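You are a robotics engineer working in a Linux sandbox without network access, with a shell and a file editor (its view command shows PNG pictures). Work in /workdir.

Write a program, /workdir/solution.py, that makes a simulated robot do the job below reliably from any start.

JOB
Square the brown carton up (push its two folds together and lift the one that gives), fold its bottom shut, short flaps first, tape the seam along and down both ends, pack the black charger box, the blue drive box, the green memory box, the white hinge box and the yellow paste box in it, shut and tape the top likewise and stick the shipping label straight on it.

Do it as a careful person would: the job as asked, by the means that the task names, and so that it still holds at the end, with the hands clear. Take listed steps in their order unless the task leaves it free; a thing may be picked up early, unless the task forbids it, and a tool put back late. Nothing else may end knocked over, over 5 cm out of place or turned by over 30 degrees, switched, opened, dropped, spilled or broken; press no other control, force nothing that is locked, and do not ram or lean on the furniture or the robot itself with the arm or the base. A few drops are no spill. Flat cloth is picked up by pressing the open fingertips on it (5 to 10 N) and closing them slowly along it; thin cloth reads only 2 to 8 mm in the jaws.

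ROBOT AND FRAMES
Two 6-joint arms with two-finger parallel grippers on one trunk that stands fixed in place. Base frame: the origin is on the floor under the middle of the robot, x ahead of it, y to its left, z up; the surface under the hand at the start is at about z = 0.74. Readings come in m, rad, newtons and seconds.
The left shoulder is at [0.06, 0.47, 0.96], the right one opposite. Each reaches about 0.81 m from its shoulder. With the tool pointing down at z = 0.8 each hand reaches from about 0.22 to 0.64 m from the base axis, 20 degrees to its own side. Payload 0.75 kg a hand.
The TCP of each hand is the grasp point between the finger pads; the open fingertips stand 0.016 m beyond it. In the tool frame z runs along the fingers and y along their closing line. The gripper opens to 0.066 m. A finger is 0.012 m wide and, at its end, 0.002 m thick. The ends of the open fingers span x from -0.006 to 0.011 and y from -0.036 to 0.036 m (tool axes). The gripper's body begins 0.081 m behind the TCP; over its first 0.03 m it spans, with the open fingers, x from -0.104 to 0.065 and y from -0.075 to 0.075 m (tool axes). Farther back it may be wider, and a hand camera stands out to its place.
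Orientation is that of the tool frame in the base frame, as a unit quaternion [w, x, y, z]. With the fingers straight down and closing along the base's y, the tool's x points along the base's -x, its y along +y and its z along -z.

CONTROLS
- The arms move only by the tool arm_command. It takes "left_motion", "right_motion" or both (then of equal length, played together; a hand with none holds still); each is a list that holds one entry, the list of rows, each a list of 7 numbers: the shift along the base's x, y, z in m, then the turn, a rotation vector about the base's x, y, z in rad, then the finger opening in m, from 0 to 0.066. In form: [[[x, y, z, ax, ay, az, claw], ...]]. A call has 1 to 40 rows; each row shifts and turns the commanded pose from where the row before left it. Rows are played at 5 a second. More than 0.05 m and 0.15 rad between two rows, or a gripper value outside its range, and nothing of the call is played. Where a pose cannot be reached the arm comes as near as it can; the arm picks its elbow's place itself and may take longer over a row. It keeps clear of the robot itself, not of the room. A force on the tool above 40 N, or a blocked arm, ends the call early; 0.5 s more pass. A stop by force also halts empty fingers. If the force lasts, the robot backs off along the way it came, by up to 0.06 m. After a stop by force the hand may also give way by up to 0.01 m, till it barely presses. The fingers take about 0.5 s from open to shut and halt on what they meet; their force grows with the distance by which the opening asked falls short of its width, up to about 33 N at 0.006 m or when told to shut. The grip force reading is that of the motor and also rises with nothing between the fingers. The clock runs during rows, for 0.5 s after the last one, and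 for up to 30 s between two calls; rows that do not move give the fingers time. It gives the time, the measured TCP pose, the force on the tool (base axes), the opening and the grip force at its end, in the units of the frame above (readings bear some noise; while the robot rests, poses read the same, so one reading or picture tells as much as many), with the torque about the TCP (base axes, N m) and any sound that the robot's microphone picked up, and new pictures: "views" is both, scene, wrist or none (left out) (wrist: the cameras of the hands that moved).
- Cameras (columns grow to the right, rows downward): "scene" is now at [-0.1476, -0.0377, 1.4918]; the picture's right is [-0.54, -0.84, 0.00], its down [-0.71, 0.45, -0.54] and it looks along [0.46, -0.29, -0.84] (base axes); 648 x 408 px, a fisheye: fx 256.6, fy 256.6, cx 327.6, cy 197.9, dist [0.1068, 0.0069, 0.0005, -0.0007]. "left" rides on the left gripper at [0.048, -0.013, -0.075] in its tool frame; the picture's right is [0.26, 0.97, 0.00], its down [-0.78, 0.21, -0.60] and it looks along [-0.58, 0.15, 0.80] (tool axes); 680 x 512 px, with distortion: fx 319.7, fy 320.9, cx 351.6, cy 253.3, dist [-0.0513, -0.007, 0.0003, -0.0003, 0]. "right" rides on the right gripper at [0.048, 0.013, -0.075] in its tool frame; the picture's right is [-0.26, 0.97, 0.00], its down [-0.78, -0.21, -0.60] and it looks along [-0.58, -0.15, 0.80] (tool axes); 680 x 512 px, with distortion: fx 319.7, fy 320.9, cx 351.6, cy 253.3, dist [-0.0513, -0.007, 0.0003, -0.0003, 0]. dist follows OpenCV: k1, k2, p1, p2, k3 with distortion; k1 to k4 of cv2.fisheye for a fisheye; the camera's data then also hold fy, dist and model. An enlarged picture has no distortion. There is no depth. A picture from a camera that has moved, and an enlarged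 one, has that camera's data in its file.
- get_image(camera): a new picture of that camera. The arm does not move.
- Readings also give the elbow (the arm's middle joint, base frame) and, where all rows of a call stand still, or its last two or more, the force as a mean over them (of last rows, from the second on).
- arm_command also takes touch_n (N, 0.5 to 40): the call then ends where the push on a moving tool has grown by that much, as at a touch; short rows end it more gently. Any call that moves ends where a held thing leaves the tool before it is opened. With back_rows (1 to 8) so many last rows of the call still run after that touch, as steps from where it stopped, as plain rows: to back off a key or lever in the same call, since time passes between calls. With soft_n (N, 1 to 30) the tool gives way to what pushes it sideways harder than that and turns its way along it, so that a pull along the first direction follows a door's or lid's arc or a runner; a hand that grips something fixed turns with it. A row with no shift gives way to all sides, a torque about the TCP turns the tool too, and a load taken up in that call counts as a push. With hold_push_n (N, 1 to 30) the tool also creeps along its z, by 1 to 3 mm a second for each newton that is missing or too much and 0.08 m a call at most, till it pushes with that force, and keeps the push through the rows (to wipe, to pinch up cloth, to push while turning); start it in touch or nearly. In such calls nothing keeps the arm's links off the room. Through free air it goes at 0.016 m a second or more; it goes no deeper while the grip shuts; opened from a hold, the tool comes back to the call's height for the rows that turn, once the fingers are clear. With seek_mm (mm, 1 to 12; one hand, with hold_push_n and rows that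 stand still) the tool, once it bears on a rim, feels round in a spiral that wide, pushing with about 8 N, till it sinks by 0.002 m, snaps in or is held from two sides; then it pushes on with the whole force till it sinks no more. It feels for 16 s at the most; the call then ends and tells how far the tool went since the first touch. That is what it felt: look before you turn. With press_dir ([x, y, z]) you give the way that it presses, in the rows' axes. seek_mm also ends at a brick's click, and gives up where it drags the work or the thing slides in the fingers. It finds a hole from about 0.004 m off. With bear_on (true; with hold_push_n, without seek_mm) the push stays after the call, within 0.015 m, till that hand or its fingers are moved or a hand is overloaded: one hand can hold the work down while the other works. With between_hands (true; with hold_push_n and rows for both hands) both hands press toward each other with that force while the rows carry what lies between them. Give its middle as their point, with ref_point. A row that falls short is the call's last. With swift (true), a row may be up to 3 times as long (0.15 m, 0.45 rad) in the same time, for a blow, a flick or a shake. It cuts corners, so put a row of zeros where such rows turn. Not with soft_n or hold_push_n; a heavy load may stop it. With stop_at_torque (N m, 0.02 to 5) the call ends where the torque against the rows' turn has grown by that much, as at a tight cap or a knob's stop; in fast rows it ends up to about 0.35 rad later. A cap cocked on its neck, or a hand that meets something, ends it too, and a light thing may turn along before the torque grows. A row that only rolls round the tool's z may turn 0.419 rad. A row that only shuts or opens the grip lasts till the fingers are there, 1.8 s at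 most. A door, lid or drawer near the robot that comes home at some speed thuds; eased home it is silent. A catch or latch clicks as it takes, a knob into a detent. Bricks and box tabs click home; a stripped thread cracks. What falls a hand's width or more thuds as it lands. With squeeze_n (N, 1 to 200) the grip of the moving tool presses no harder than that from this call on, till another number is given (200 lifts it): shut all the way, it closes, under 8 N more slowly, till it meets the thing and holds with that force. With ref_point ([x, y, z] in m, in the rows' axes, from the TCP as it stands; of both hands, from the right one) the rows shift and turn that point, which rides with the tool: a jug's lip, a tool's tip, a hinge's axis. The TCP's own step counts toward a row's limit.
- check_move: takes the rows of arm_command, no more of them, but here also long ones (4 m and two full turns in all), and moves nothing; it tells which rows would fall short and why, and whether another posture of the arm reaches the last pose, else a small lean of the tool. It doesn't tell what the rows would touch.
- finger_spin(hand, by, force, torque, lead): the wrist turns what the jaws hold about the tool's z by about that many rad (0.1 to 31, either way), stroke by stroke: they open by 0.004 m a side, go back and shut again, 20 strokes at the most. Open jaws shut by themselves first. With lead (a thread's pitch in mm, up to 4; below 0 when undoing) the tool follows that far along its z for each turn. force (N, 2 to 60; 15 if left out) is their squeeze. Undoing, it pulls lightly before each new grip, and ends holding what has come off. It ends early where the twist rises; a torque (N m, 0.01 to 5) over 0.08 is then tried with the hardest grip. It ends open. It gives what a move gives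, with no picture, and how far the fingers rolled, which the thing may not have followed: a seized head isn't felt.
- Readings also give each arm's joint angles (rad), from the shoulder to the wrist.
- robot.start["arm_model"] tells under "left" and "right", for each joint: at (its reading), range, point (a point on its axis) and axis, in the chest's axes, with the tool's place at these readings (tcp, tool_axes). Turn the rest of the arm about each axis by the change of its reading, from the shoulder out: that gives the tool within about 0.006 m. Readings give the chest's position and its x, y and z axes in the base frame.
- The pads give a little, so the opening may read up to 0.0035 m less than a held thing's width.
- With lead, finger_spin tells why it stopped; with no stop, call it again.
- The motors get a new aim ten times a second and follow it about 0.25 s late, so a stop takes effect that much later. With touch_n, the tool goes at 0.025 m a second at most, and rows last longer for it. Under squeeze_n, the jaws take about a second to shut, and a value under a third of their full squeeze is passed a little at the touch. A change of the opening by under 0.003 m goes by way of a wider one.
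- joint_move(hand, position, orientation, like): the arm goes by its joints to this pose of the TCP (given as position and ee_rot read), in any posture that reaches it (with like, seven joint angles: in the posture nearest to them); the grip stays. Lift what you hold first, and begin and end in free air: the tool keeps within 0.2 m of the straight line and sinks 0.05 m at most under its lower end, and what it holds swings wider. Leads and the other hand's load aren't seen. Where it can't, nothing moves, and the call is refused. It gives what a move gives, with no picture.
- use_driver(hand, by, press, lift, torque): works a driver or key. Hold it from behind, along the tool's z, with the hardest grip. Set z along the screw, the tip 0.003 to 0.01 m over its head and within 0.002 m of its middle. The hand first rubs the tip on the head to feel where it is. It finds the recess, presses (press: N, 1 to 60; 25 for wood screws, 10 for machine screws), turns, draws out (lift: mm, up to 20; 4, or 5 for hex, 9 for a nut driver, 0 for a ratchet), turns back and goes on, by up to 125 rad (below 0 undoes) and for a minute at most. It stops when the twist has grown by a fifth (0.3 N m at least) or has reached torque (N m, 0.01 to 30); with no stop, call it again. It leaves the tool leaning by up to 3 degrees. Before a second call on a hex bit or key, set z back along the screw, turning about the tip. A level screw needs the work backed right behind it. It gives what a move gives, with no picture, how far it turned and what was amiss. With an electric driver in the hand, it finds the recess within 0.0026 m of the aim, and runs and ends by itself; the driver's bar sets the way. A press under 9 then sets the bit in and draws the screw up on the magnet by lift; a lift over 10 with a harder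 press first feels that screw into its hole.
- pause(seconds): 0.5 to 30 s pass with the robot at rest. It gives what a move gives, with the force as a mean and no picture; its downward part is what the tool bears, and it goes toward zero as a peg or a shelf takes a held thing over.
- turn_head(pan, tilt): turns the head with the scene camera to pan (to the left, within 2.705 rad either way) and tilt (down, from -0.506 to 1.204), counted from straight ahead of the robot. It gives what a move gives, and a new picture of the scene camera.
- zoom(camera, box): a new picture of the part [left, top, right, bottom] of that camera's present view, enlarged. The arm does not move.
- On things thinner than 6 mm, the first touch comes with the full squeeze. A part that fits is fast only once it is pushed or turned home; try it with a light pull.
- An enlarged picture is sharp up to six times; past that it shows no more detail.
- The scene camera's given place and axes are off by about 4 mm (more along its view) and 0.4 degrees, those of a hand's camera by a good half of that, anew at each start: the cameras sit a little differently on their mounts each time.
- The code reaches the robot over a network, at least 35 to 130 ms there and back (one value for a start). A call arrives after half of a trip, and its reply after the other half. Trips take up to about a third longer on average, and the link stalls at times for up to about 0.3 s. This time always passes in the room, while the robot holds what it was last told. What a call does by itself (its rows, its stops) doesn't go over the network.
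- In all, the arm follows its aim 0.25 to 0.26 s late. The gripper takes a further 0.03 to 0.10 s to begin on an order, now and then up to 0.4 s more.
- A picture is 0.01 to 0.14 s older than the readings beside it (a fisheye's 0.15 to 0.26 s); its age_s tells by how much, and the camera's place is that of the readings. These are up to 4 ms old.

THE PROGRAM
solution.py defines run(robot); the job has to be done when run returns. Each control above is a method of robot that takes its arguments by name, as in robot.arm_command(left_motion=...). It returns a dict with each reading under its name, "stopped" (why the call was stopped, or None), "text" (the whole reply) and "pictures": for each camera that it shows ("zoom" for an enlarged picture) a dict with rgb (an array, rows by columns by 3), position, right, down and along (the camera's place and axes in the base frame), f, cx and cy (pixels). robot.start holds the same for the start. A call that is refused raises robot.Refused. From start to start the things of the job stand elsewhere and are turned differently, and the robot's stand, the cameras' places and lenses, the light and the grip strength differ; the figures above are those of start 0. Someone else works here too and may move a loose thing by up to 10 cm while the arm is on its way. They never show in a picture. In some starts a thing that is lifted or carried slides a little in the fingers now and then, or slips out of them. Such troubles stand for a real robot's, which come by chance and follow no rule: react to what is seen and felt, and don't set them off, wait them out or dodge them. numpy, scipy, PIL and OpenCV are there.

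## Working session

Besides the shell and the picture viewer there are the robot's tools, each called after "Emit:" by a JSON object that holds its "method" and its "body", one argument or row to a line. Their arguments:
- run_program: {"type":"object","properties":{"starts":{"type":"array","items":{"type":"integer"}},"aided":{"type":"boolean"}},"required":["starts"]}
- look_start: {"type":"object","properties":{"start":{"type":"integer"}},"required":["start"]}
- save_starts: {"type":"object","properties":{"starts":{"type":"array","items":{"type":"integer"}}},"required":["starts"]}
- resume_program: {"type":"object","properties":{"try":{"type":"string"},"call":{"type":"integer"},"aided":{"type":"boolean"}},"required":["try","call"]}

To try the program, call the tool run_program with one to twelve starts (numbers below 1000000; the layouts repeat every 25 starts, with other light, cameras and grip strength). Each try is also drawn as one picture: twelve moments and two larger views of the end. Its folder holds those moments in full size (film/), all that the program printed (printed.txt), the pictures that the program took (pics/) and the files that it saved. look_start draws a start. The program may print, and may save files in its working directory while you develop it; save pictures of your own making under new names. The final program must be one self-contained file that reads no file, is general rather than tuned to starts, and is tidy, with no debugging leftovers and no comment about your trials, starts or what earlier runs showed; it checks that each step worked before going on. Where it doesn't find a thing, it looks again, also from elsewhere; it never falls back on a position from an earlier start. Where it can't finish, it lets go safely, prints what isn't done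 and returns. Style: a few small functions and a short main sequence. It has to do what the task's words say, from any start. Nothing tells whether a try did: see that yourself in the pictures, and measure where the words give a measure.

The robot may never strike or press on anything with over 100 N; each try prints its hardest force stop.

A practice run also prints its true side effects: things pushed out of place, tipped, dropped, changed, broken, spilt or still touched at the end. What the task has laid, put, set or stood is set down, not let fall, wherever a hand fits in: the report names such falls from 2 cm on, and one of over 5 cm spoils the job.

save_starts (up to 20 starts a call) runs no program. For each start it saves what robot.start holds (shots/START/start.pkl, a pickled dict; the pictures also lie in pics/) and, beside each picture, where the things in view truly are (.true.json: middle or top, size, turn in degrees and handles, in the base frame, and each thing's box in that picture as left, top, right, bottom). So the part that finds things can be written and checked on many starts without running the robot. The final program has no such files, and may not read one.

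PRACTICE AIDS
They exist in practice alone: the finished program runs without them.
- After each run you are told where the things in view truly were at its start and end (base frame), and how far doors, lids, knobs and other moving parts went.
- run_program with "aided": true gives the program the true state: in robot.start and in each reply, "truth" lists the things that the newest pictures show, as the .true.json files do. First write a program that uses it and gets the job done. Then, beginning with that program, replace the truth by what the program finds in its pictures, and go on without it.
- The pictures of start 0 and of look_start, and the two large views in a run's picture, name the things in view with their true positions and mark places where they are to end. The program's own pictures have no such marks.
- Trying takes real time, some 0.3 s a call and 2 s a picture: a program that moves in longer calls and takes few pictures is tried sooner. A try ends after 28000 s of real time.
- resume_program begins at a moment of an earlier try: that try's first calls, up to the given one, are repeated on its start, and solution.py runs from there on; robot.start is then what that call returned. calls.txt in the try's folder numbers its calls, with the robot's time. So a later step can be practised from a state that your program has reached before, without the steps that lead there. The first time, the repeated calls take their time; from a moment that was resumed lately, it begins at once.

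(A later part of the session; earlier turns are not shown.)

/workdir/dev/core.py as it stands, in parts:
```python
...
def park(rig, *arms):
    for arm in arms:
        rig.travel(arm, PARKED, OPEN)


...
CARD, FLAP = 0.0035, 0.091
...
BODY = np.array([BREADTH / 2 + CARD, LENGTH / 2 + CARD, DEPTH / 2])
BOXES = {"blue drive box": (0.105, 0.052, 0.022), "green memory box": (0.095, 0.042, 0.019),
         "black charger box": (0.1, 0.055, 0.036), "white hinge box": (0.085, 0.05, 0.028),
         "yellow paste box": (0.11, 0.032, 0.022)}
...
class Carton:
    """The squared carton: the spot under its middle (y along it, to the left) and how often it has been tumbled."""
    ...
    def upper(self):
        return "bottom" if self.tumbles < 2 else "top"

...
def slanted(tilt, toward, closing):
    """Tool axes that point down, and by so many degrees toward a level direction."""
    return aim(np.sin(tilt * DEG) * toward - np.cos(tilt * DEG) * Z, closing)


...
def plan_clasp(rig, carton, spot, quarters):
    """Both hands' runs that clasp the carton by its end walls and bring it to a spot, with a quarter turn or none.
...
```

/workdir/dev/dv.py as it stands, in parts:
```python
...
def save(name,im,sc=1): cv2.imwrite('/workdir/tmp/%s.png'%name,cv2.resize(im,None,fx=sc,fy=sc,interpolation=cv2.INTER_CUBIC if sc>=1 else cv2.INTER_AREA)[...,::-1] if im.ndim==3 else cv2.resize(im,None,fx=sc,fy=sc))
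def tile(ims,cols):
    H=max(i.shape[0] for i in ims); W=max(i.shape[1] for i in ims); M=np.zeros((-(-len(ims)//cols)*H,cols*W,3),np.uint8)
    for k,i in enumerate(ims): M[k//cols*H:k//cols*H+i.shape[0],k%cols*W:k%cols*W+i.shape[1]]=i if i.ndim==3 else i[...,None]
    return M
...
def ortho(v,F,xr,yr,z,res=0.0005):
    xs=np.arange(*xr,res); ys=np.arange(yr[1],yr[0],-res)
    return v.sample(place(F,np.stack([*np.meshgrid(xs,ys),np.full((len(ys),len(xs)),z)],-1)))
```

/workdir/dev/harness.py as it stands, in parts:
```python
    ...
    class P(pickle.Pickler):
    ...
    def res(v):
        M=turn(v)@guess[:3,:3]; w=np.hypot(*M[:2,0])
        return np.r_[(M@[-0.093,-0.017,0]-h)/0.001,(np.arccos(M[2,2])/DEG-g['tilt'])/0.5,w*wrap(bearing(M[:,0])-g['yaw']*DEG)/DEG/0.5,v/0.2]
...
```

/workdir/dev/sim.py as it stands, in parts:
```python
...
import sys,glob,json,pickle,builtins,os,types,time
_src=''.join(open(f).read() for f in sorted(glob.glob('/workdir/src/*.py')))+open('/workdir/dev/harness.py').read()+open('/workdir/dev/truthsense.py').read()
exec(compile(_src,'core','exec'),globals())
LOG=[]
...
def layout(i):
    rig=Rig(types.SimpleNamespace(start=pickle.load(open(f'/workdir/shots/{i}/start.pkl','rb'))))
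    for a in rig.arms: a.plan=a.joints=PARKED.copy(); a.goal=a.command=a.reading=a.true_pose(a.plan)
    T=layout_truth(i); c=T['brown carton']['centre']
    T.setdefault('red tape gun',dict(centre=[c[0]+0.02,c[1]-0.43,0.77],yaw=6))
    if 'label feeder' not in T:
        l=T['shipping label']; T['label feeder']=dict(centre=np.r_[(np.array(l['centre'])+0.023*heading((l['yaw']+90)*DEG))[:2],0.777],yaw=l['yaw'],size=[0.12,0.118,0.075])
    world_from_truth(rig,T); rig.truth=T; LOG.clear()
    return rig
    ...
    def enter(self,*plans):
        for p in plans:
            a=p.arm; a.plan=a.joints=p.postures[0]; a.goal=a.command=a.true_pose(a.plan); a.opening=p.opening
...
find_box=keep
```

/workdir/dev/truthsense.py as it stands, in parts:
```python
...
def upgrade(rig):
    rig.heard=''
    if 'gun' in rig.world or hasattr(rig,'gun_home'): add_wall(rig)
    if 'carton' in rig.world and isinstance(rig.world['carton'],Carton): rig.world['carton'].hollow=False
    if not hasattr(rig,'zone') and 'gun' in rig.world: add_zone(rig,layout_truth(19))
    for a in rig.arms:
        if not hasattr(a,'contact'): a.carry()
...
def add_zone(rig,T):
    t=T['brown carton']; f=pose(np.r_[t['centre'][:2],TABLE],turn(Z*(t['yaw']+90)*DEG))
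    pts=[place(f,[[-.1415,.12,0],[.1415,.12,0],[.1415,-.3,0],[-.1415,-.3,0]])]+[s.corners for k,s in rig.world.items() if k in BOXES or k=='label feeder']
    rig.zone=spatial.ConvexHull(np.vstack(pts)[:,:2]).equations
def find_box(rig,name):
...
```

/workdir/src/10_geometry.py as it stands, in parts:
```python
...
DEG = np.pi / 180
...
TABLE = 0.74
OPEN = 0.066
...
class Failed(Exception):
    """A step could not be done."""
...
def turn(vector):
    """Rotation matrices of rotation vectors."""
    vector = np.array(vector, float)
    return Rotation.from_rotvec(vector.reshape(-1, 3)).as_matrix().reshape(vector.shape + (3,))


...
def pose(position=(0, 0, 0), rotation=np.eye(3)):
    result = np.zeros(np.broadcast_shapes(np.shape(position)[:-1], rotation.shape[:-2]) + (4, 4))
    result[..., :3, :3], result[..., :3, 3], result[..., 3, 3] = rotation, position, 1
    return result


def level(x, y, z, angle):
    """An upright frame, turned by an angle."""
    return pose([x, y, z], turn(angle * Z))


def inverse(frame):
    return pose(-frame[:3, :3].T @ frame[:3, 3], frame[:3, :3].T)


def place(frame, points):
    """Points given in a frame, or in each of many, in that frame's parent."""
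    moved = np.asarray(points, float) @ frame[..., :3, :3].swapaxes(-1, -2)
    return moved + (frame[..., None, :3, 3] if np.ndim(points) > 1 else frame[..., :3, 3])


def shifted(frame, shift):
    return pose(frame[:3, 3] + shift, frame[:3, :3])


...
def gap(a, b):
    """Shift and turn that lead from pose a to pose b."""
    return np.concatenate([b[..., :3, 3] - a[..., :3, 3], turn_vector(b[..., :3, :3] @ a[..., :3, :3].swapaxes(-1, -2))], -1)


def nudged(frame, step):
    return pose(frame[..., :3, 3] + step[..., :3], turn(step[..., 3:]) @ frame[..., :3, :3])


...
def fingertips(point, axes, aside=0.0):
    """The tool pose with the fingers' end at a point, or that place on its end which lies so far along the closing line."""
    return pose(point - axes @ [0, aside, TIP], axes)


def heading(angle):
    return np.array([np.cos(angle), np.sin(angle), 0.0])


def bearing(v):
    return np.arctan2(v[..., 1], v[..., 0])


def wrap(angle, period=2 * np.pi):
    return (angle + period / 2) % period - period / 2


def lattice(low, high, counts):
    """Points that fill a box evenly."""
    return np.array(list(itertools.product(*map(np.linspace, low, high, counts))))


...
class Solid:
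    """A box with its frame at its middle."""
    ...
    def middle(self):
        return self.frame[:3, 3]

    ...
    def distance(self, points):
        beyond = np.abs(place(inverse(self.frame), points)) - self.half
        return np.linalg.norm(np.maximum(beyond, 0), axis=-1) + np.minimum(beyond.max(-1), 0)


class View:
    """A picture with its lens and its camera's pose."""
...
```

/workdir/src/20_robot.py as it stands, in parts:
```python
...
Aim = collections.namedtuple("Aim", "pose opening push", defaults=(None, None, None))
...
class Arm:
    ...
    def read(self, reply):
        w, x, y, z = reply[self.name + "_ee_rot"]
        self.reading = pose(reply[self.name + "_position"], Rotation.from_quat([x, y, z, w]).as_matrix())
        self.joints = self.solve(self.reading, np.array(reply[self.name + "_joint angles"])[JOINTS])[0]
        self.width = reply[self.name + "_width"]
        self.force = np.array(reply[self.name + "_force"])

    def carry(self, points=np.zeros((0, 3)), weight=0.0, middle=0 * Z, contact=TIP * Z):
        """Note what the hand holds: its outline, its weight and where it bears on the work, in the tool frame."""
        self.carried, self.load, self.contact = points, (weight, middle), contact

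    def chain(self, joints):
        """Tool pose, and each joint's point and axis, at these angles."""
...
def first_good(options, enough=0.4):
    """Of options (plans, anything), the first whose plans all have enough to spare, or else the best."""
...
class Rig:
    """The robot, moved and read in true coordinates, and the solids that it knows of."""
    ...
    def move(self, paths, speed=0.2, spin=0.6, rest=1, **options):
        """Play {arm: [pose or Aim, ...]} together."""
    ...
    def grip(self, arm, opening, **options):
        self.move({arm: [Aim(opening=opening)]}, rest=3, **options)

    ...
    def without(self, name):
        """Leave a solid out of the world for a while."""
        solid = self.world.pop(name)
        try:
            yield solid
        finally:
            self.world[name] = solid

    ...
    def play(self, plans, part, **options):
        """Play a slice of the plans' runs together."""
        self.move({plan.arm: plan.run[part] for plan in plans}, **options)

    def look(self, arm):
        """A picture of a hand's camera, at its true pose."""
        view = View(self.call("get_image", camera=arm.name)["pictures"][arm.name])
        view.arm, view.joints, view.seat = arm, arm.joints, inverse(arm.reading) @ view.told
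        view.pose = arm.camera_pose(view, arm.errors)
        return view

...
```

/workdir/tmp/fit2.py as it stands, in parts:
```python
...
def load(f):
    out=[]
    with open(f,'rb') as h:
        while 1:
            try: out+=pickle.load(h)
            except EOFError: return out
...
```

View /workdir/tmp/a.png

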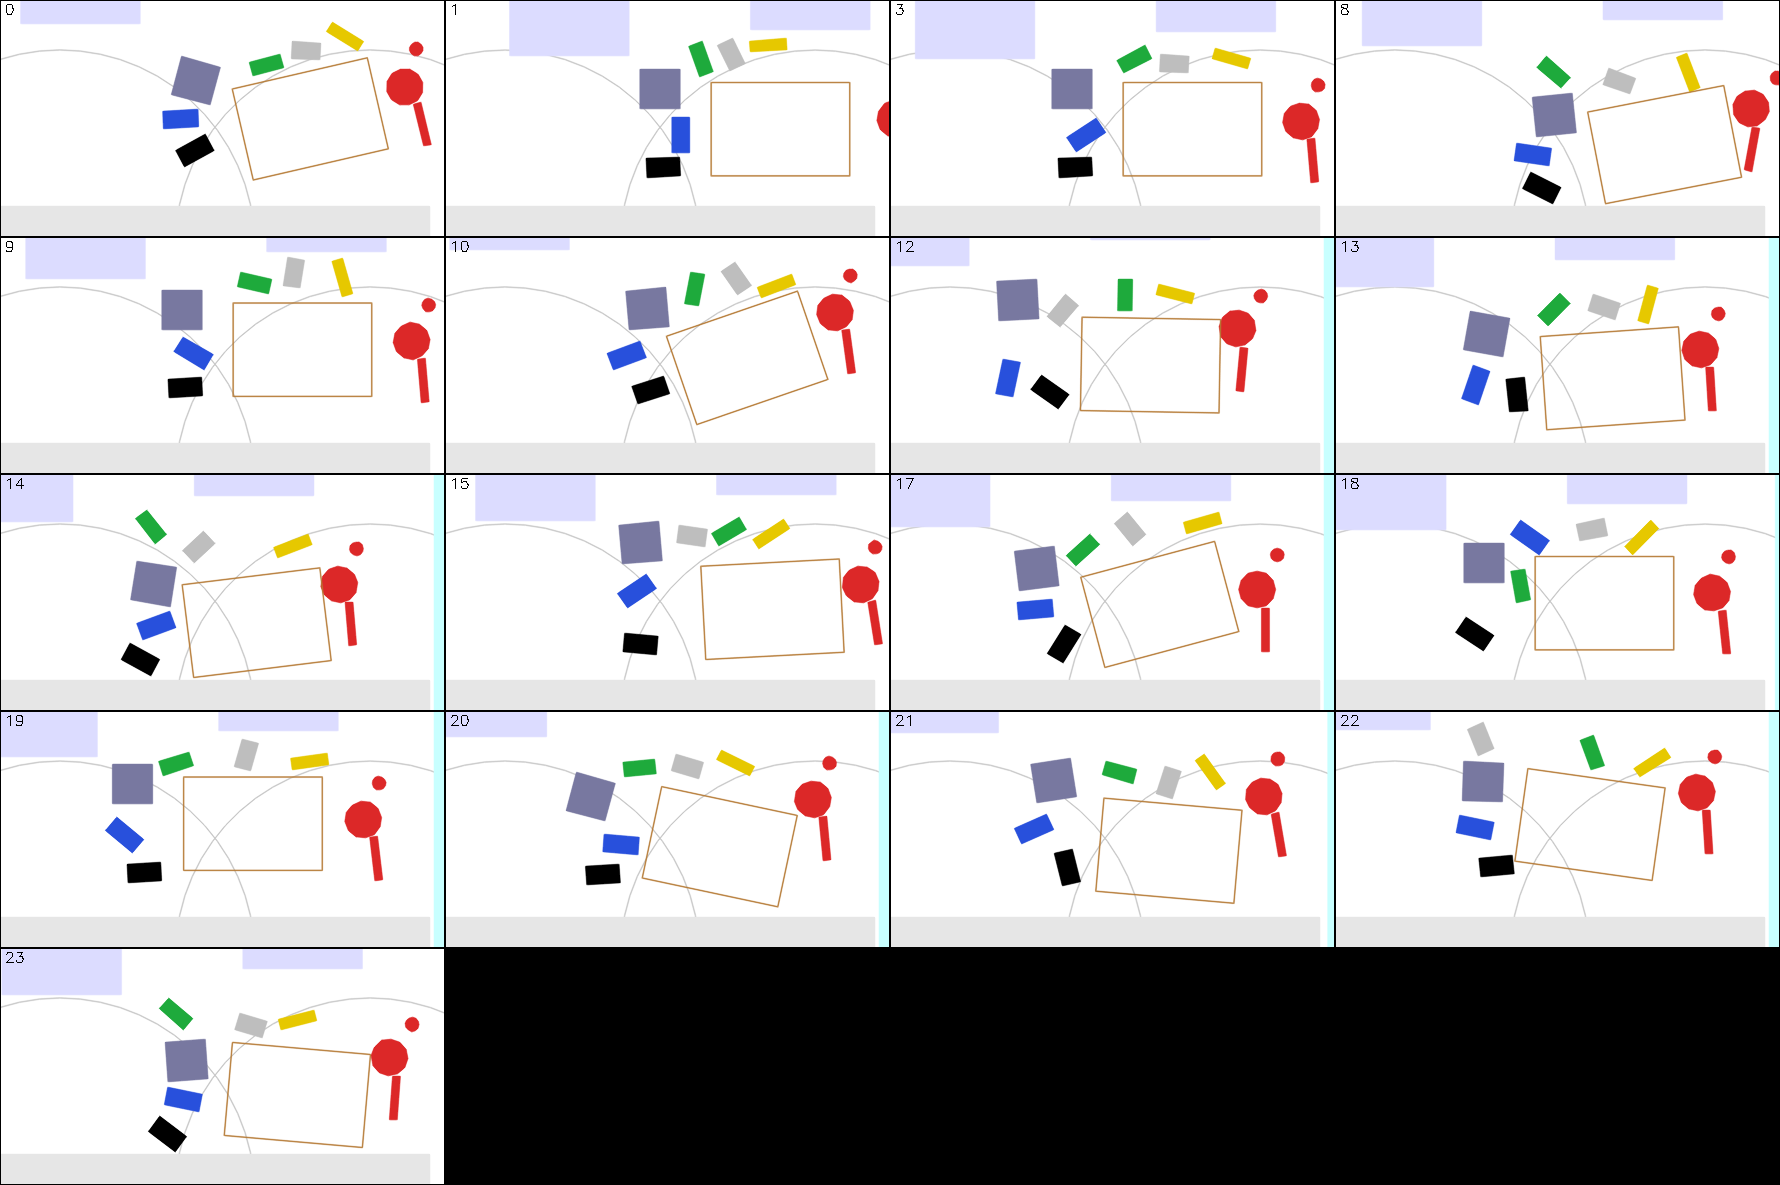

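```bash
cd /workdir; cat > src/65_pack.py <<'E'


# ---------------------------------------------------------------- moving and packing the boxes

# The gripper fits between the long flaps only if it leans toward its small camera.
LEAN = 20
FLOOR = TABLE + 2 * CARD
STACK = {"black charger box": 0.0, "white hinge box": 0.036, "yellow paste box": 0.064}
ENDS = {"blue drive box": -0.034, "green memory box": 0.034}
ENOUGH = 0.12


def box_grasp(box, tilt):
    """The tool's pose in a box's frame, with the fingers on its long sides."""
    return fingertips([0.005, 0, max(0.005, 2 * box.half[2] - 0.026) - box.half[2]], slanted(tilt, X, Y))


def jaws_for(box):
    return min(OPEN, 2 * box.half[1] + 0.02)


def reach(arm, points):
    return np.linalg.norm((points - arm.shoulder)[..., :2], axis=-1)


def inside_zone(rig, points):
    """How far points lie within the stretch of table that the job's things took up at first."""
    return -(points[..., :2] @ rig.zone[:, :2].T + rig.zone[:, 2]).max(-1)


def free_places(rig, box, wanted, count=8):
    """Some free places on the table for a box's middle, well apart and the nearest first, of those that are wanted."""
    places = lattice([0.2, -0.6, box.half[2] + TABLE], [0.7, 0.5, 0], (34, 74, 1))
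    places = places[wanted(places) & (inside_zone(rig, places) > 0.03)]
    places = places[rig.room(places, ["table"]) > box.half[1] + 0.03]
    places, found = places[np.argsort(np.linalg.norm(places - box.middle, axis=1))], []
    while len(places) and len(found) < count:
        found.append(places[0])
        places = places[np.linalg.norm(places - places[0], axis=1) > 0.04]
    return found


def slides_free(rig, box, goal):
    """Whether a box keeps off all else as it slides straight to a goal."""
    rim = lattice(-box.half * [1, 1, 0], box.half * [1, 1, 0], (5, 3, 1))
    room = rig.room(place(nudged(box.frame, np.linspace(np.zeros(6), gap(box.frame, goal), 16)), rim), ["table"]).min(1)
    return room[-1] > 0.012 and room.min() > min(0.012, room[0] - 0.002)


def plan_drag(rig, arm, box, goal):
    """Two fingertips bear on the box's top and take it along."""
    def run(tilt, swing):
        toward = heading(bearing(box.middle - arm.shoulder) + swing * DEG)
        begin = fingertips(box.middle + (box.half[2] + 0.002) * Z, slanted(tilt, toward, np.cross(Z, toward)))
        end = goal @ inverse(box.frame) @ begin
        return [shifted(begin, 0.06 * Z), begin, Aim(begin, None, -4 * Z), Aim(end, None, -4 * Z), Aim(end, None, 0 * Z),
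                shifted(end, 0.06 * Z)]

    return rig.plan(arm, run, 2 * box.half[1] - 0.012, tilt=(33, 45, 55, 20), swing=(0, 20, -20))


def plan_pick(rig, arm, box, tilts):
    def run(tilt, end):
        grasp = box.frame @ level(0, 0, 0, end) @ box_grasp(box, tilt)
        return [shifted(grasp, 0.075 * Z), grasp, shifted(grasp, 0.075 * Z)]

    return rig.plan(arm, run, jaws_for(box), touch=("table",), tilt=tilts, end=(0, np.pi))


def plan_inside(rig, arm, carton, opening, poses):
    """A run inside the open carton, given for a hand that points away from the robot, or the same turned about."""
    def run(way):
        return [carton.spot @ level(0, 0, 0, way) @ target for target in poses(np.cos(way))]

    carton.hollow = True
    plan = rig.plan(arm, run, opening, touch=("table", "carton"), way=(0, np.pi))
    carton.hollow = False
    return plan


def plan_stow(rig, arm, carton, name, box):
    def poses(sign):
        low = pose([0.011, sign * ENDS.get(name, 0), FLOOR - TABLE + STACK.get(name, 0) + box.half[2]]) @ box_grasp(box, LEAN)
        high = shifted(low, [0.003, -low[1, 3] / 2, 0.245 - low[2, 3]])
        return [high, shifted(low, [0, 0, 0.02]), low, high]

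    return plan_inside(rig, arm, carton, jaws_for(box), poses)


def sound(*plans):
    return all(plan.score > ENOUGH for plan in plans)


def drags(rig, box, wanted):
    """Steps (plans, the box afterward) that drag a box to a wanted place."""
    for spot in free_places(rig, box, wanted):
        moved = Solid(pose(spot, box.frame[:3, :3]), box.half)
        for arm in rig.arms:
            if max(reach(arm, spot), reach(arm, box.middle)) < 0.77 and slides_free(rig, box, moved.frame):
                plan = plan_drag(rig, arm, box, moved.frame)
                if sound(plan):
                    yield [plan], moved


def carries(rig, box, wanted, facing):
    """Steps that carry a box to a wanted place, and leave it pointing at a shoulder or half way between both."""
    for arm in rig.arms:
        for tilt in (LEAN, 40) * bool(reach(arm, box.middle) < 0.73):
            take = plan_pick(rig, arm, box, (tilt,))
            for spot in free_places(rig, box, lambda places: wanted(places) & (reach(arm, places) < 0.68)) * sound(take):
                for origin in (facing.shoulder, (facing.shoulder + arm.shoulder) / 2, arm.shoulder):
                    moved = Solid(level(*spot, bearing(spot - origin)), box.half)
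                    if rig.room(moved.corners, ["table"]).min() > 0.012:
                        put = plan_pick(rig, arm, moved, (tilt,))
                        if sound(put):
                            yield [take, put], moved


def next_step(rig, carton, name):
    """The first step of the shortest way to get a box into the carton, and how many steps that has."""
    with rig.without(name) as box:
        stows = [plan for plan in (plan_stow(rig, arm, carton, name, box) for arm in rig.arms[::-1]) if sound(plan)]

        def last_steps(box):
            for stow in stows:
                if reach(stow.arm, box.middle) < 0.67:
                    take = plan_pick(rig, stow.arm, box, (LEAN,))
                    if sound(take):
                        yield [take, stow], None

        def within(arm, distance):
            return lambda places: (reach(arm, places) < distance) & (carton.distance(places) > 0.08)

        def last_but_one(box):
            for stow in stows:
                for step in itertools.chain(drags(rig, box, within(stow.arm, 0.57)), carries(rig, box, within(stow.arm, 0.62), stow.arm)):
                    if any(last_steps(step[1])):
                        yield step

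        def last_but_two(box):
            for arm in rig.arms * bool(stows):
                for step in itertools.islice(drags(rig, box, within(arm, 0.57)), 2):
                    if any(last_but_one(step[1])):
                        yield step

        for count, steps in enumerate((last_steps, last_but_one, last_but_two), 1):
            for step in steps(box):
                return step, count
    return None, 10


def pick(rig, name, plan):
    arm, box = plan.arm, rig.world.pop(name)
    rig.play([plan], np.s_[1:2], speed=0.08, rest=2)
    rig.grip(arm, 2 * box.half[1] - 0.007)
    arm.carry(place(inverse(arm.goal), box.corners), 1.0)
    rig.play([plan], np.s_[2:], speed=0.1)
    return box


def set_down(rig, box, plan):
    rig.enter(plan)
    if len(plan.run) > 3:
        rig.play([plan], np.s_[1:-2], speed=0.1, rest=0)
    rig.play([plan], np.s_[-2:-1], speed=0.05, rest=2)
    plan.arm.carry()
    rig.grip(plan.arm, min(OPEN, 2 * box.half[1] + 0.011))
    rig.play([plan], np.s_[-1:], speed=0.12)


def take_step(rig, name, plans, moved):
    rig.enter(plans[0])
    if len(plans) == 1:
        rig.play(plans, np.s_[1:3], speed=0.05)
        rig.play(plans, np.s_[3:], speed=0.07)
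    else:
        set_down(rig, pick(rig, name, plans[0]), plans[1])
    if moved:
        rig.world[name] = moved
    park(rig, plans[0].arm)


def pack_box(rig, carton, name):
    for attempt in range(6):
        find_box(rig, name)
        step, count = next_step(rig, carton, name)
        if step is None:
            break
        take_step(rig, name, *step)
        if count == 1:
            return
    raise Failed(f"the {name} cannot be got hold of")


def spread_boxes(rig, carton):
    """Push the first two boxes apart to the end walls, out of the way of the short flaps."""
    def poses(sign):
        at = lambda along, up: fingertips([0.016, sign * along, FLOOR - TABLE + up], slanted(LEAN, X, Y))
        return [at(0, 0.22), at(0.0025, 0.035), at(0.0025, 0.005), at(-0.03, 0.005), at(0.037, 0.005), at(0, 0.005), at(0, 0.22)]

    (plan,), _ = first_good((([plan_inside(rig, arm, carton, 0.0, poses)], None) for arm in rig.arms[::-1]), 0.15)
    rig.enter(plan)
    rig.play([plan], np.s_[1:2], speed=0.12, rest=0)
    rig.play([plan], np.s_[2:3], speed=0.04)
    rig.move({plan.arm: [Aim(opening=opening) for opening in np.linspace(0.01, OPEN, 7)]})
    rig.play([plan], np.s_[3:-1], speed=0.05)
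    rig.play([plan], np.s_[-1:], speed=0.15)
    park(rig, plan.arm)
E
cat > tmp/t1.py <<'E'
import sys; sys.path.insert(0,'/workdir/dev')
from sim import *
import sim
sim.Rig.plan=sim._plan
spots=[(.34,0,0),(.37,-.03,0),(.36,-.08,0),(.34,-.15,20),(.34,-.22,30),(.33,-.3,40),(.43,-.2,32),(.42,-.1,20),(.5,-.05,0),(.36,-.38,20),(.42,-.36,20)]
for i in map(int,sys.argv[1:]):
    rig=layout(i); out=[]; t=time.time()
    for x,y,a in spots:
        c=Carton(level(x,y,TABLE,a*DEG)); c.tumbles=3; c.beyond['bottom']=CARD
        rig.world.pop('carton',None); cor=place(c.spot,lattice(-BODY*[1,1,-.3],BODY*[1,1,.3],(5,7,1)))
        if rig.room(cor,['table']).min()<0.02 or inside_zone(rig,cor).min()<-0.03: out.append('-----'); continue
        rig.world['carton']=c; s=''; keepw=dict(rig.world)
        for n in BOXES:
            s+='%x'%next_step(rig,c,n)[1]; rig.world.pop(n)
        rig.world=keepw; out.append(s.replace('a','.'))
    print('%2d'%i,*out,'%.0fs'%(time.time()-t),flush=True)
E
(python3 tmp/t1.py 19 0 1 3 8 9 10 12 13 > tmp/o1 2>&1 &  python3 tmp/t1.py 14 15 17 18 20 21 22 23 > tmp/o2 2>&1; wait); cat tmp/o1 tmp/o2
```

```text
19 ----- ----- ----- ----- ----- ----- 232.. ....2 ..... ----- ----- 3s
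 0 ----- ----- ----- ----- ----- ----- ..1.2 ----- ----- ----- 221.. 7s
 1 ----- ----- ----- ----- ----- ----- ----- ----- ----- ----- 1211. 2s
 3 ----- ----- ----- ----- ----- ----- ----- ----- ----- ----- ----- 0s
 8 ----- ----- ----- ----- 1.2.1 ----- ----- ----- ----- 1.211 ----- 3s
 9 ----- ----- ----- ----- ----- ----- ----- ----- ----- ----- ----- 0s
10 ----- ----- ----- ----- ----- ----- ..1.2 ----- ----- ----- 2212. 4s
12 ----- ----- ....1 ----- ----- ----- 2.22. ..221 ----- ----- ----- 2s
13 ----- ----- ...11 ..211 ----- ----- ----- ----- ----- ----- ----- 2s
14 ----- ..1.1 ....1 2.231 ----- ----- ----- ----- ----- ----- ----- 4s
15 ----- ----- ----- ----- ----- ----- 2.1.2 ----- ----- 22121 2.121 2s
17 ----- ----- ...22 ..2.2 ----- ----- 222.2 ..2.2 ----- ----- ----- 8s
18 ----- ----- ....1 ----- ----- ----- ----- ----- ----- ----- ----- 1s
20 ----- ----- ...21 ----- ----- ----- 222.. ..2.1 ----- ----- ----- 3s
21 ----- ----- ...11 ----- ----- ----- ----- ----- ----- ----- ----- 1s
22 ----- ----- .2..1 ----- ----- ----- 2.2.. ....1 ..... ----- ----- 3s
23 ----- ----- ----- 2.211 1.211 ----- ----- ----- ----- ----- ----- 2s
```

```bash
cd /workdir; python3 - <<'E'
import sys; sys.path.insert(0,'dev')
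from dv import *
ims=[]
for i in (19,0,3,8,9,13,14,22):
    s=pickle.load(open(f'shots/{i}/start.pkl','rb')); v=View(s['pictures']['scene'])
    F=pose([0,0,0],turn(-Z*np.pi/2))
    im=ortho(v,F,(-0.75,0.85),(0.1,0.9),TABLE,0.002)
    for y in np.arange(-0.8,0.8,0.1): cv2.line(im,(int((-y+.75)/.002),0),(int((-y+.75)/.002),8 if abs(y)>1e-6 else 30),(255,0,0),1)
    for x in np.arange(.2,.9,.1): cv2.line(im,(0,int((.9-x)/.002)),(8,int((.9-x)/.002)),(255,0,0),1)
    cv2.putText(im,str(i),(20,30),0,0.8,(255,0,255),2); ims.append(im)
save('a',tile(ims,2))
E
```

```text
(no output)
```

View /workdir/tmp/a.png

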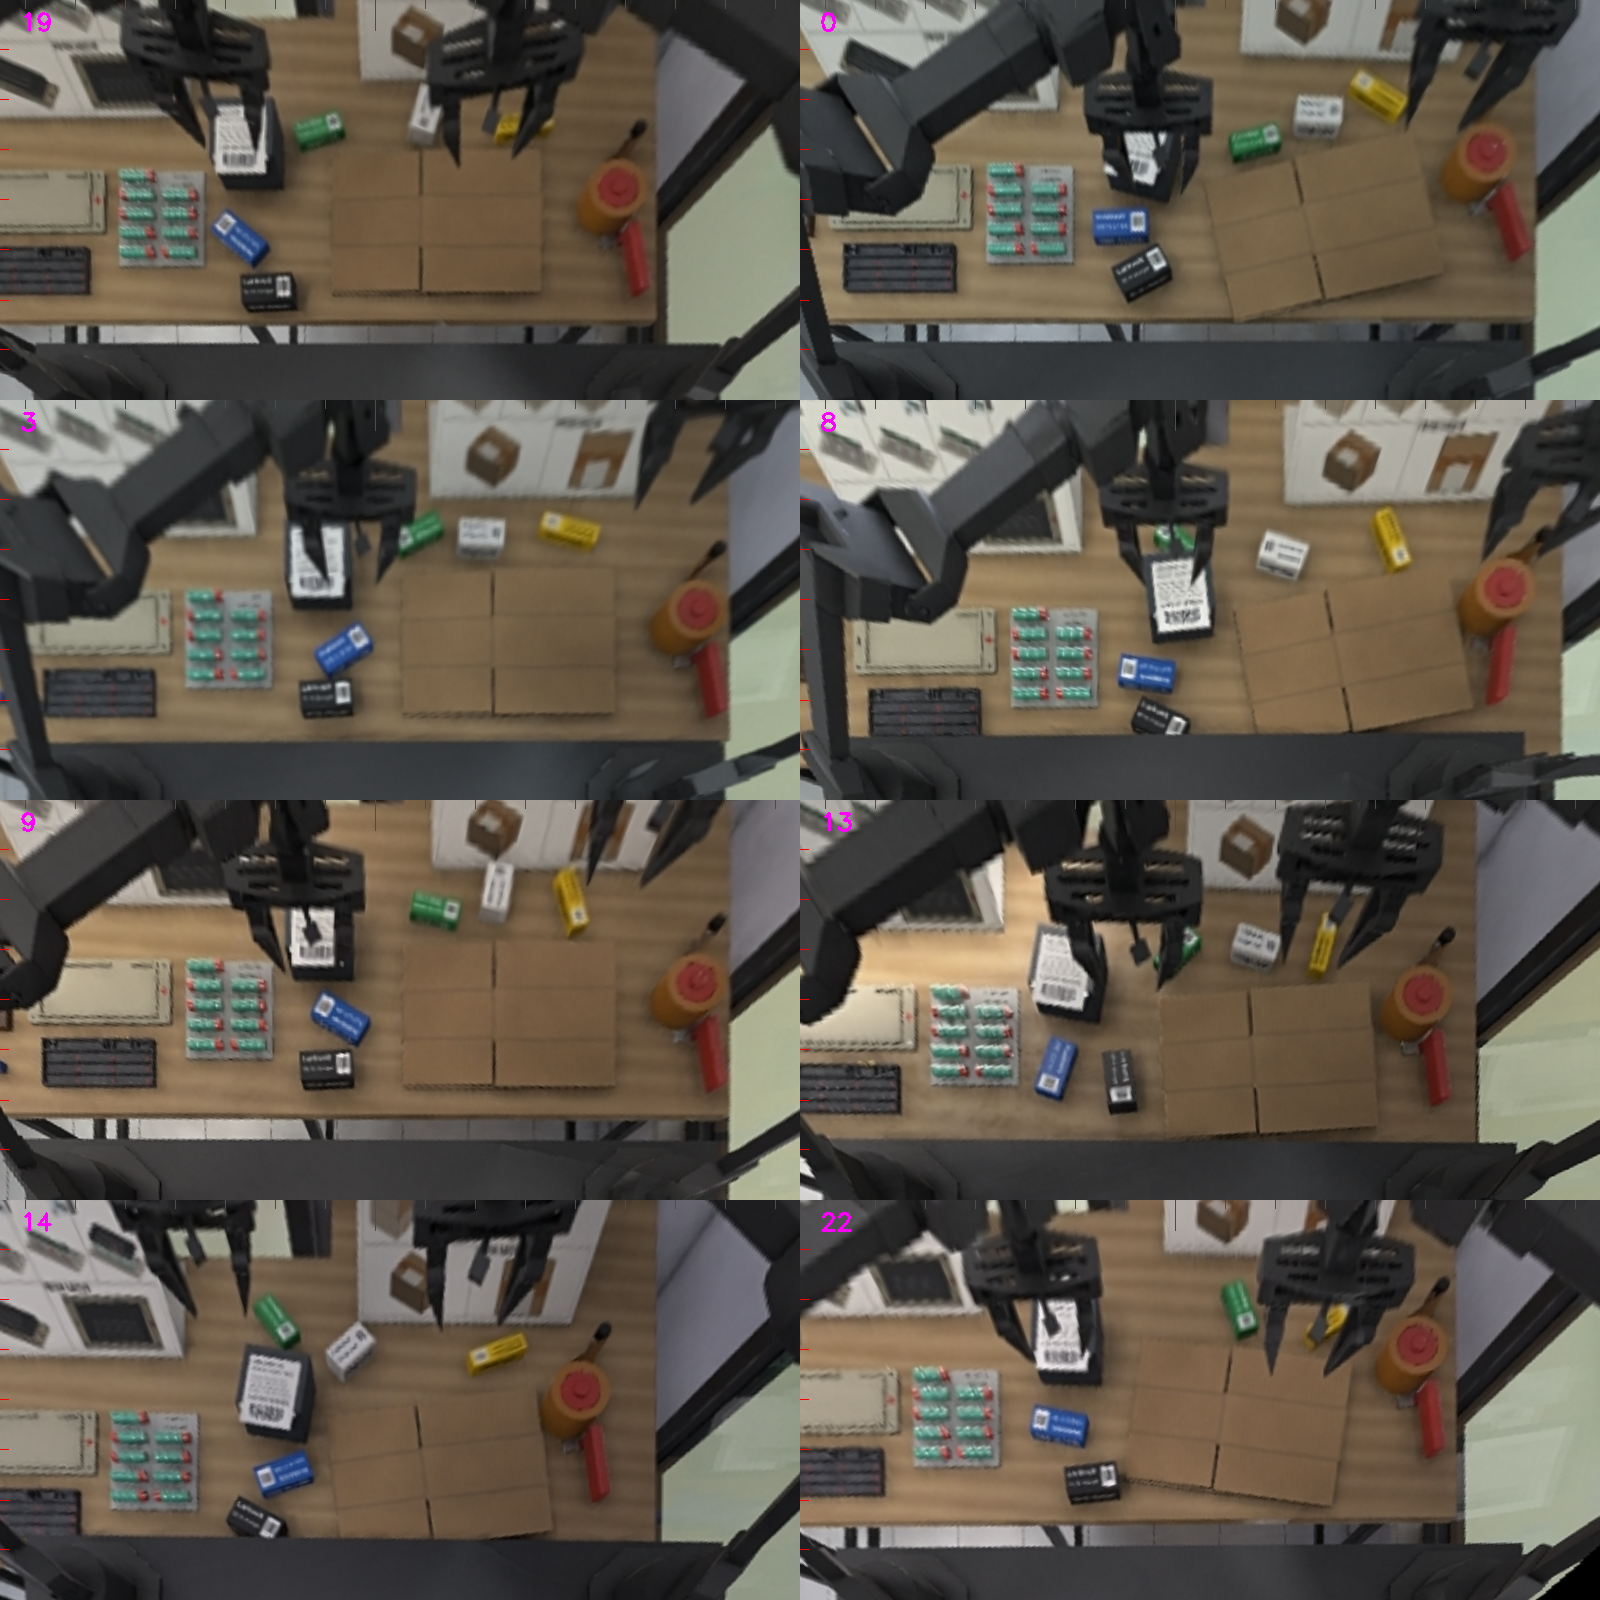

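```bash
cd /workdir; python3 - <<'E'
import re
s=open('src/65_pack.py').read()
s=s.replace('''    return -(points[..., :2] @ rig.zone[:, :2].T + rig.zone[:, 2]).max(-1)''','''    return np.minimum(points[..., :2] - rig.zone[0], rig.zone[1] - points[..., :2]).min(-1)''')
open('src/65_pack.py','w').write(s)
s=open('dev/truthsense.py').read()
s=s.replace("rig.zone=spatial.ConvexHull(np.vstack(pts)[:,:2]).equations","P=np.vstack(pts)[:,:2]; rig.zone=np.array([P.min(0),P.max(0)]); rig.zone[0,1]-=0.05")
s=s.replace("if not hasattr(rig,'zone') and","if len(getattr(rig,'zone',[]))!=2 and")
open('dev/truthsense.py','w').write(s)
E
cat > tmp/t1.py <<'E'
import sys; sys.path.insert(0,'/workdir/dev')
from sim import *
import sim
sim.Rig.plan=sim._plan
for i in map(int,sys.argv[1:]):
    rig=layout(i); out=[]; t=time.time(); res=[]
    for x,y,a in itertools.product(np.arange(.29,.52,.04),np.arange(-.5,.1,.05),(-20,0,25)):
        c=Carton(level(x,y,TABLE,a*DEG)); c.tumbles=3; c.beyond['bottom']=CARD
        rig.world.pop('carton',None); cor=place(c.spot,lattice(-BODY*[1,1,-.3],BODY*[1,1,.3],(5,7,1)))
        if rig.room(cor,['table']).min()<0.015 or inside_zone(rig,cor).min()<-0.04: continue
        rig.world['carton']=c; s=''; keepw=dict(rig.world)
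        cl=min(p.score for p in plan_clasp(rig,c,c.spot,0))
        if cl<-0.5: continue
        for n in BOXES:
            s+='%x'%next_step(rig,c,n)[1]; rig.world.pop(n)
        rig.world=keepw; res.append((s.replace('a','.'),round(x,2),round(y,2),a,round(cl,1)))
    good=[r for r in res if r[4]>0.1]
    print('%2d'%i,len(res),len(good),[sum(r[0][k]!='.' for r in good) for k in range(5)],*['%s %.2f %.2f %d|'%r[:4] for r in sorted(good,key=lambda r:r[0].count('.'))[:3]],'%.0fs'%(time.time()-t),flush=True)
E
(python3 tmp/t1.py 19 0 1 3 8 9 10 12 13 > tmp/o1 2>&1 &  python3 tmp/t1.py 14 15 17 18 20 21 22 23 > tmp/o2 2>&1; wait); cat tmp/o1 tmp/o2
```

```text
Still running in the background as job /tmp/bash_jobs.1000/532f4efed9dd (pid 6949).
```

```bash
cd /workdir; cat tmp/o1 tmp/o2
```

```text
19 50 44 [23, 18, 25, 6, 31] 222.2 0.37 -0.25 0| 232.2 0.37 -0.20 0| 232.2 0.37 -0.15 0| 104s
 0 37 30 [19, 7, 29, 22, 28] 22122 0.33 -0.35 0| 22122 0.33 -0.30 0| 22122 0.33 -0.25 0| 80s
 1 18 14 [14, 4, 14, 8, 11] 12112 0.33 -0.35 0| 12112 0.33 -0.30 0| 22112 0.33 -0.25 0| 36s
 3 34 29 [22, 4, 29, 21, 28] 22111 0.33 -0.35 0| 22111 0.33 -0.30 0| 22111 0.37 -0.35 25| 61s
 8 23 18 [17, 0, 18, 14, 17] 1.211 0.29 -0.35 0| 1.211 0.29 -0.30 0| 1.211 0.29 -0.25 0| 57s
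 9 27 21 [14, 0, 18, 7, 20] 2.121 0.37 -0.30 0| 2.121 0.37 -0.25 0| 2.121 0.37 -0.20 0| 51s
10 39 32 [19, 8, 32, 18, 28] 22122 0.29 -0.35 0| 22122 0.29 -0.30 0| 22122 0.29 -0.25 0| 87s
12 37 36 [13, 1, 25, 21, 30] 2.221 0.33 -0.25 0| 2.221 0.33 -0.20 0| 2.221 0.37 -0.20 -20| 45s
13 38 34 [17, 15, 30, 25, 32] 22211 0.29 -0.25 0| 22211 0.29 -0.20 0| 22211 0.33 -0.30 25| 39s
14 36 35 [22, 0, 22, 8, 35] 2.221 0.29 -0.25 0| 2.221 0.29 -0.20 0| 2.221 0.33 -0.20 -20| 131s
15 39 33 [25, 10, 33, 13, 28] 22121 0.33 -0.35 0| 22121 0.33 -0.30 0| 22121 0.33 -0.25 -20| 85s
17 55 49 [28, 24, 43, 21, 48] 22222 0.29 -0.25 0| 22222 0.29 -0.20 0| 22222 0.33 -0.30 25| 151s
18 35 31 [5, 26, 26, 7, 25] 32221 0.33 -0.25 0| 22221 0.37 -0.30 0| 32231 0.37 -0.25 0| 63s
20 57 50 [40, 34, 45, 22, 42] 22221 0.29 -0.25 0| 23221 0.29 -0.20 0| 22221 0.33 -0.30 25| 107s
```

```bash
cd /workdir; kill -- -$(cat /tmp/bash_jobs.1000/532f4efed9dd/pid) 2>/dev/null; cat > tmp/t2.py <<'E'
import sys; sys.path.insert(0,'/workdir/dev')
from sim import *
for i,(x,y,a) in {8:(.29,-.35,0),9:(.37,-.3,0),12:(.33,-.25,0),14:(.29,-.25,0),19:(.37,-.25,0),22:(.35,-.28,0),23:(.29,-.33,0)}.items():
    rig=layout(i); c=Carton(level(x,y,TABLE,a*DEG)); c.tumbles=3; c.beyond['bottom']=CARD; rig.world['carton']=c
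    for n in BOXES:
        LOG.clear(); k=next_step(rig,c,n)[1]; b=rig.world.pop(n)
        if k==10:
            print(i,n,b.middle,[round(reach(a,b.middle),2) for a in rig.arms],collections.Counter((l[1].split('.')[0][5:],l[2][0],round(l[3],1),l[5].split('@')[0]) for l in LOG if l[0]=='plan').most_common(7))
E
python3 tmp/t2.py
```

```text
8 green memory box [ 0.582 -0.011  0.749] [np.float64(0.71), np.float64(0.69)] [(('inside', 'r', 0.3, 'body/carton'), 1), (('inside', 'l', -14.8, 'reach'), 1), (('pick', 'l', -6.7, 'reach'), 1), (('pick', 'l', -7.1, 'reach'), 1), (('pick', 'r', -1.6, 'reach'), 1), (('pick', 'r', -0.6, 'body/label feeder'), 1)]
9 green memory box [ 0.662 -0.12   0.749] [np.float64(0.84), np.float64(0.7)] [(('drag', 'r', -1.1, 'link/carton'), 2), (('drag', 'r', -0.6, 'link/carton'), 2), (('drag', 'r', -0.3, 'body/carton'), 2), (('drag', 'r', -0.2, 'link/carton'), 2), (('inside', 'r', 0.3, 'body/carton'), 1), (('inside', 'l', -13.2, 'reach'), 1), (('pick', 'r', -3.1, 'reach'), 1)]
12 green memory box [ 0.626 -0.061  0.749] [np.float64(0.78), np.float64(0.7)] [(('drag', 'r', -0.2, 'link/carton'), 5), (('drag', 'r', -0.7, 'body/carton'), 4), (('drag', 'r', -0.3, 'link/carton'), 3), (('inside', 'r', 0.3, 'body/carton'), 1), (('inside', 'l', -9.8, 'reach'), 1), (('pick', 'r', -2.7, 'reach'), 1), (('pick', 'r', -1.6, 'link/carton'), 1)]
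14 green memory box [0.642 0.194 0.749] [np.float64(0.64), np.float64(0.88)] [(('inside', 'r', 0.3, 'body/carton'), 1), (('inside', 'l', -9.2, 'reach'), 1), (('pick', 'l', -1.0, 'reach'), 1), (('pick', 'l', -0.3, 'q2'), 1)]
19 white hinge box [ 0.668 -0.095  0.754] [np.float64(0.83), np.float64(0.71)] [(('drag', 'r', -1.0, 'link/carton'), 3), (('drag', 'r', -1.4, 'link/carton'), 3), (('drag', 'r', -0.3, 'link/carton'), 3), (('drag', 'r', -1.2, 'body/carton'), 2), (('drag', 'r', -1.4, 'body/carton'), 2), (('inside', 'r', 0.4, 'body/carton'), 1), (('inside', 'l', -11.4, 'reach'), 1)]
22 green memory box [ 0.675 -0.128  0.749] [np.float64(0.86), np.float64(0.7)] [(('drag', 'r', -0.1, 'link/carton'), 5), (('drag', 'r', -0.2, 'link/carton'), 4), (('drag', 'r', -0.3, 'link/carton'), 3), (('drag', 'r', -0.5, 'link/carton'), 2), (('drag', 'r', -0.6, 'body/carton'), 2), (('drag', 'r', -0.8, 'body/carton'), 2), (('inside', 'r', 0.3, 'body/carton'), 1)]
22 white hinge box [0.717 0.21  0.754] [np.float64(0.71), np.float64(0.95)] [(('inside', 'r', 0.4, 'body/carton'), 1), (('inside', 'l', -12.7, 'reach'), 1), (('pick', 'l', -3.5, 'reach'), 1), (('pick', 'l', -1.4, 'body/label feeder'), 1)]
23 green memory box [0.603 0.118 0.749] [np.float64(0.65), np.float64(0.8)] [(('pick', 'l', -2.5, 'reach'), 2), (('inside', 'r', 0.3, 'body/carton'), 1), (('inside', 'l', -13.7, 'reach'), 1)]
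```

```bash
cd /workdir; python3 - <<'E'
s=open('src/65_pack.py').read()
a=s.index('def plan_drag'); b=s.index('def plan_pick')
s=s[:a]+'''def plan_drag(rig, arm, box, goal):
    """Two fingertips bear on the box's top and take it along; the hand leans as far as its reach needs."""
    spin = gap(box.frame, goal)[5]

    def run(extra, swing):
        def at(frame, turned_by):
            toward = heading(bearing(box.middle - arm.shoulder) - spin / 2 + swing * DEG + turned_by)
            tilt = np.interp(reach(arm, frame[:3, 3]), [0.55, 0.66, 0.77], [0, 28, 58]) + extra
            return fingertips(frame[:3, 3] + (box.half[2] + 0.002) * Z, slanted(tilt, toward, np.cross(Z, toward)))

        begin, end = at(box.frame, 0), at(goal, spin)
        return [shifted(begin, 0.06 * Z), begin, Aim(begin, None, -4 * Z), Aim(end, None, -4 * Z), Aim(end, None, 0 * Z),
                shifted(end, 0.06 * Z)]

    return rig.plan(arm, run, 2 * box.half[1] - 0.012, extra=(5, 0, 15), swing=(0, 20, -20))


'''+s[b:]
a=s.index('def drags'); b=s.index('def carries')
s=s[:a]+'''def drags(rig, box, spots, facing):
    """Steps (plans, the box afterward) that drag a box to one of these spots, turning it toward a shoulder or not."""
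    now = bearing(box.frame[:3, 0])
    for spot in spots:
        for spin in (0, np.clip(wrap(bearing(spot - facing.shoulder) - now, np.pi), -1, 1)):
            moved = Solid(level(*spot, now + spin), box.half)
            for arm in rig.arms:
                if max(reach(arm, spot), reach(arm, box.middle)) < 0.77 and slides_free(rig, box, moved.frame):
                    plan = plan_drag(rig, arm, box, moved.frame)
                    if sound(plan):
                        yield [plan], moved


'''+s[b:]
a=s.index('        def last_but_one'); b=s.index('        for count, steps')
s=s[:a]+'''        def last_but_one(box):
            for stow in stows:
                wanted = within(stow.arm, 0.62)
                for step in itertools.chain(drags(rig, box, free_places(rig, box, wanted), stow.arm), carries(rig, box, wanted, stow.arm)):
                    if any(last_steps(step[1])):
                        yield step

        def steps_nearer(box):
            for distance, arm in itertools.product((0.55, 0.58, 0.61, 0.64, 0.67, 0.7), rig.arms[::-1] * bool(stows)):
                if distance < min(reach(each, box.middle) for each in rig.arms) - 0.015:
                    yield from drags(rig, box, free_places(rig, box, within(arm, distance)), arm)

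'''+s[b:].replace('last_but_two','steps_nearer')
open('src/65_pack.py','w').write(s)
s=open('dev/truthsense.py').read()
s=s.replace("rig.zone[0,1]-=0.05","rig.zone[0,1]-=0.05; rig.zone[1,1]+=0.12; g=rig.world['gun'].frame[:3,3] if 'gun' in rig.world else rig.gun_home.frame[:3,3]; rig.world['tray']=Solid(pose([g[0]-0.05,g[1]+1.05,TABLE]),[0.13,0.2,0.025])")
open('dev/truthsense.py','w').write(s)
E
cat > tmp/t2.py <<'E'
import sys; sys.path.insert(0,'/workdir/dev')
from sim import *
for i in map(int,sys.argv[1:]):
    rig=layout(i); t=time.time(); best=None
    for x,y,a in sorted(itertools.product(np.arange(.29,.52,.02),np.arange(-.4,-.1,.025),(0,)),key=lambda s:np.hypot(s[0]-.06,s[1]+.5)):
        c=Carton(level(x,y,TABLE,a*DEG)); c.tumbles=3; c.beyond['bottom']=CARD
        rig.world.pop('carton',None); cor=place(c.spot,lattice(-BODY*[1,1,-.3],BODY*[1,1,.3],(5,7,1)))
        if rig.room(cor,['table']).min()<0.015 or inside_zone(rig,cor).min()<-0.03: continue
        rig.world['carton']=c
        if min(p.score for p in plan_clasp(rig,c,c.spot,0))>0.2: break
    out=[]
    for n in BOXES:
        s=''
        for k in range(5):
            LOG.clear(); step,cnt=next_step(rig,c,n)
            if step is None:
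                b=rig.world[n]; s+='FAIL'+str(b.middle[:2])+str(collections.Counter((l[1].split('.')[0][5:],l[2][0],l[5].split('@')[0]) for l in LOG if l[0]=='plan' and l[3]<.12).most_common(3)); break
            s+=('d' if len(step[0])==1 else 'c' if step[1] else 's')+step[0][0].arm.name[0].upper()
            if cnt==1: break
            rig.world[n]=step[1]
        rig.world.pop(n); out.append(s)
    print(i,'%.2f %.2f'%(x,y),*out,'%.0fs'%(time.time()-t),flush=True)
E
(python3 tmp/t2.py 19 0 1 3 8 9 10 12 13 > tmp/o1 2>&1 &  python3 tmp/t2.py 14 15 17 18 20 21 22 23 > tmp/o2 2>&1; wait); cat tmp/o1 tmp/o2
```

```text
19 0.35 -0.25 dLsR dLsR dLsR dRsR dRsR 2s
0 0.33 -0.35 dLsR dRsR sR dRsR dRsR 2s
1 0.33 -0.35 sR dRsR sR sR dRsR 1s
3 0.33 -0.35 dLsR dRsR sR sR sR 2s
8 0.29 -0.35 sR dRsR dLsR sR sR 3s
9 0.39 -0.30 dLsR FAIL[ 0.662 -0.12 ][(('drag', 'r', 'link/carton'), 87), (('drag', 'r', 'body/carton'), 3), (('inside', 'l', 'reach'), 1)] sR dRsR sR 10s
10 0.31 -0.35 dLsR dRsR sR dRsR dRsR 2s
12 0.35 -0.25 cLsR FAIL[ 0.626 -0.061][(('drag', 'r', 'link/carton'), 132), (('drag', 'r', 'body/carton'), 5), (('inside', 'l', 'reach'), 1)] dLsR dLsR sR 11s
13 0.29 -0.27 cLsR dRsR dLsR sR sR 2s
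14 0.29 -0.25 dLsR dLcLsR dLsR dLsR sR 2s
15 0.31 -0.35 dLsR dRsR sR dRsR sR 2s
17 0.29 -0.27 dLsR dLsR dLsR dRsR dRsR 2s
18 0.33 -0.27 dLsR dLsR dLsR dRsR sR 1s
20 0.29 -0.27 dLsR FAIL[0.629 0.062][(('drag', 'l', 'body/label feeder'), 114), (('pick', 'l', 'reach'), 2), (('inside', 'l', 'reach'), 1)] dLsR dRsR sR 11s
21 0.29 -0.30 dLsR dRsR dLsR sR sR 2s
22 0.37 -0.27 dLsR FAIL[ 0.675 -0.128][(('drag', 'r', 'link/carton'), 149), (('drag', 'r', 'body/carton'), 4), (('inside', 'l', 'reach'), 1)] dLsR FAIL[0.717 0.21 ][(('drag', 'l', 'body/label feeder'), 2), (('inside', 'l', 'reach'), 1), (('pick', 'l', 'reach'), 1)] sR 13s
23 0.29 -0.32 sR dLcLsR dLsR sR sR 2s
```

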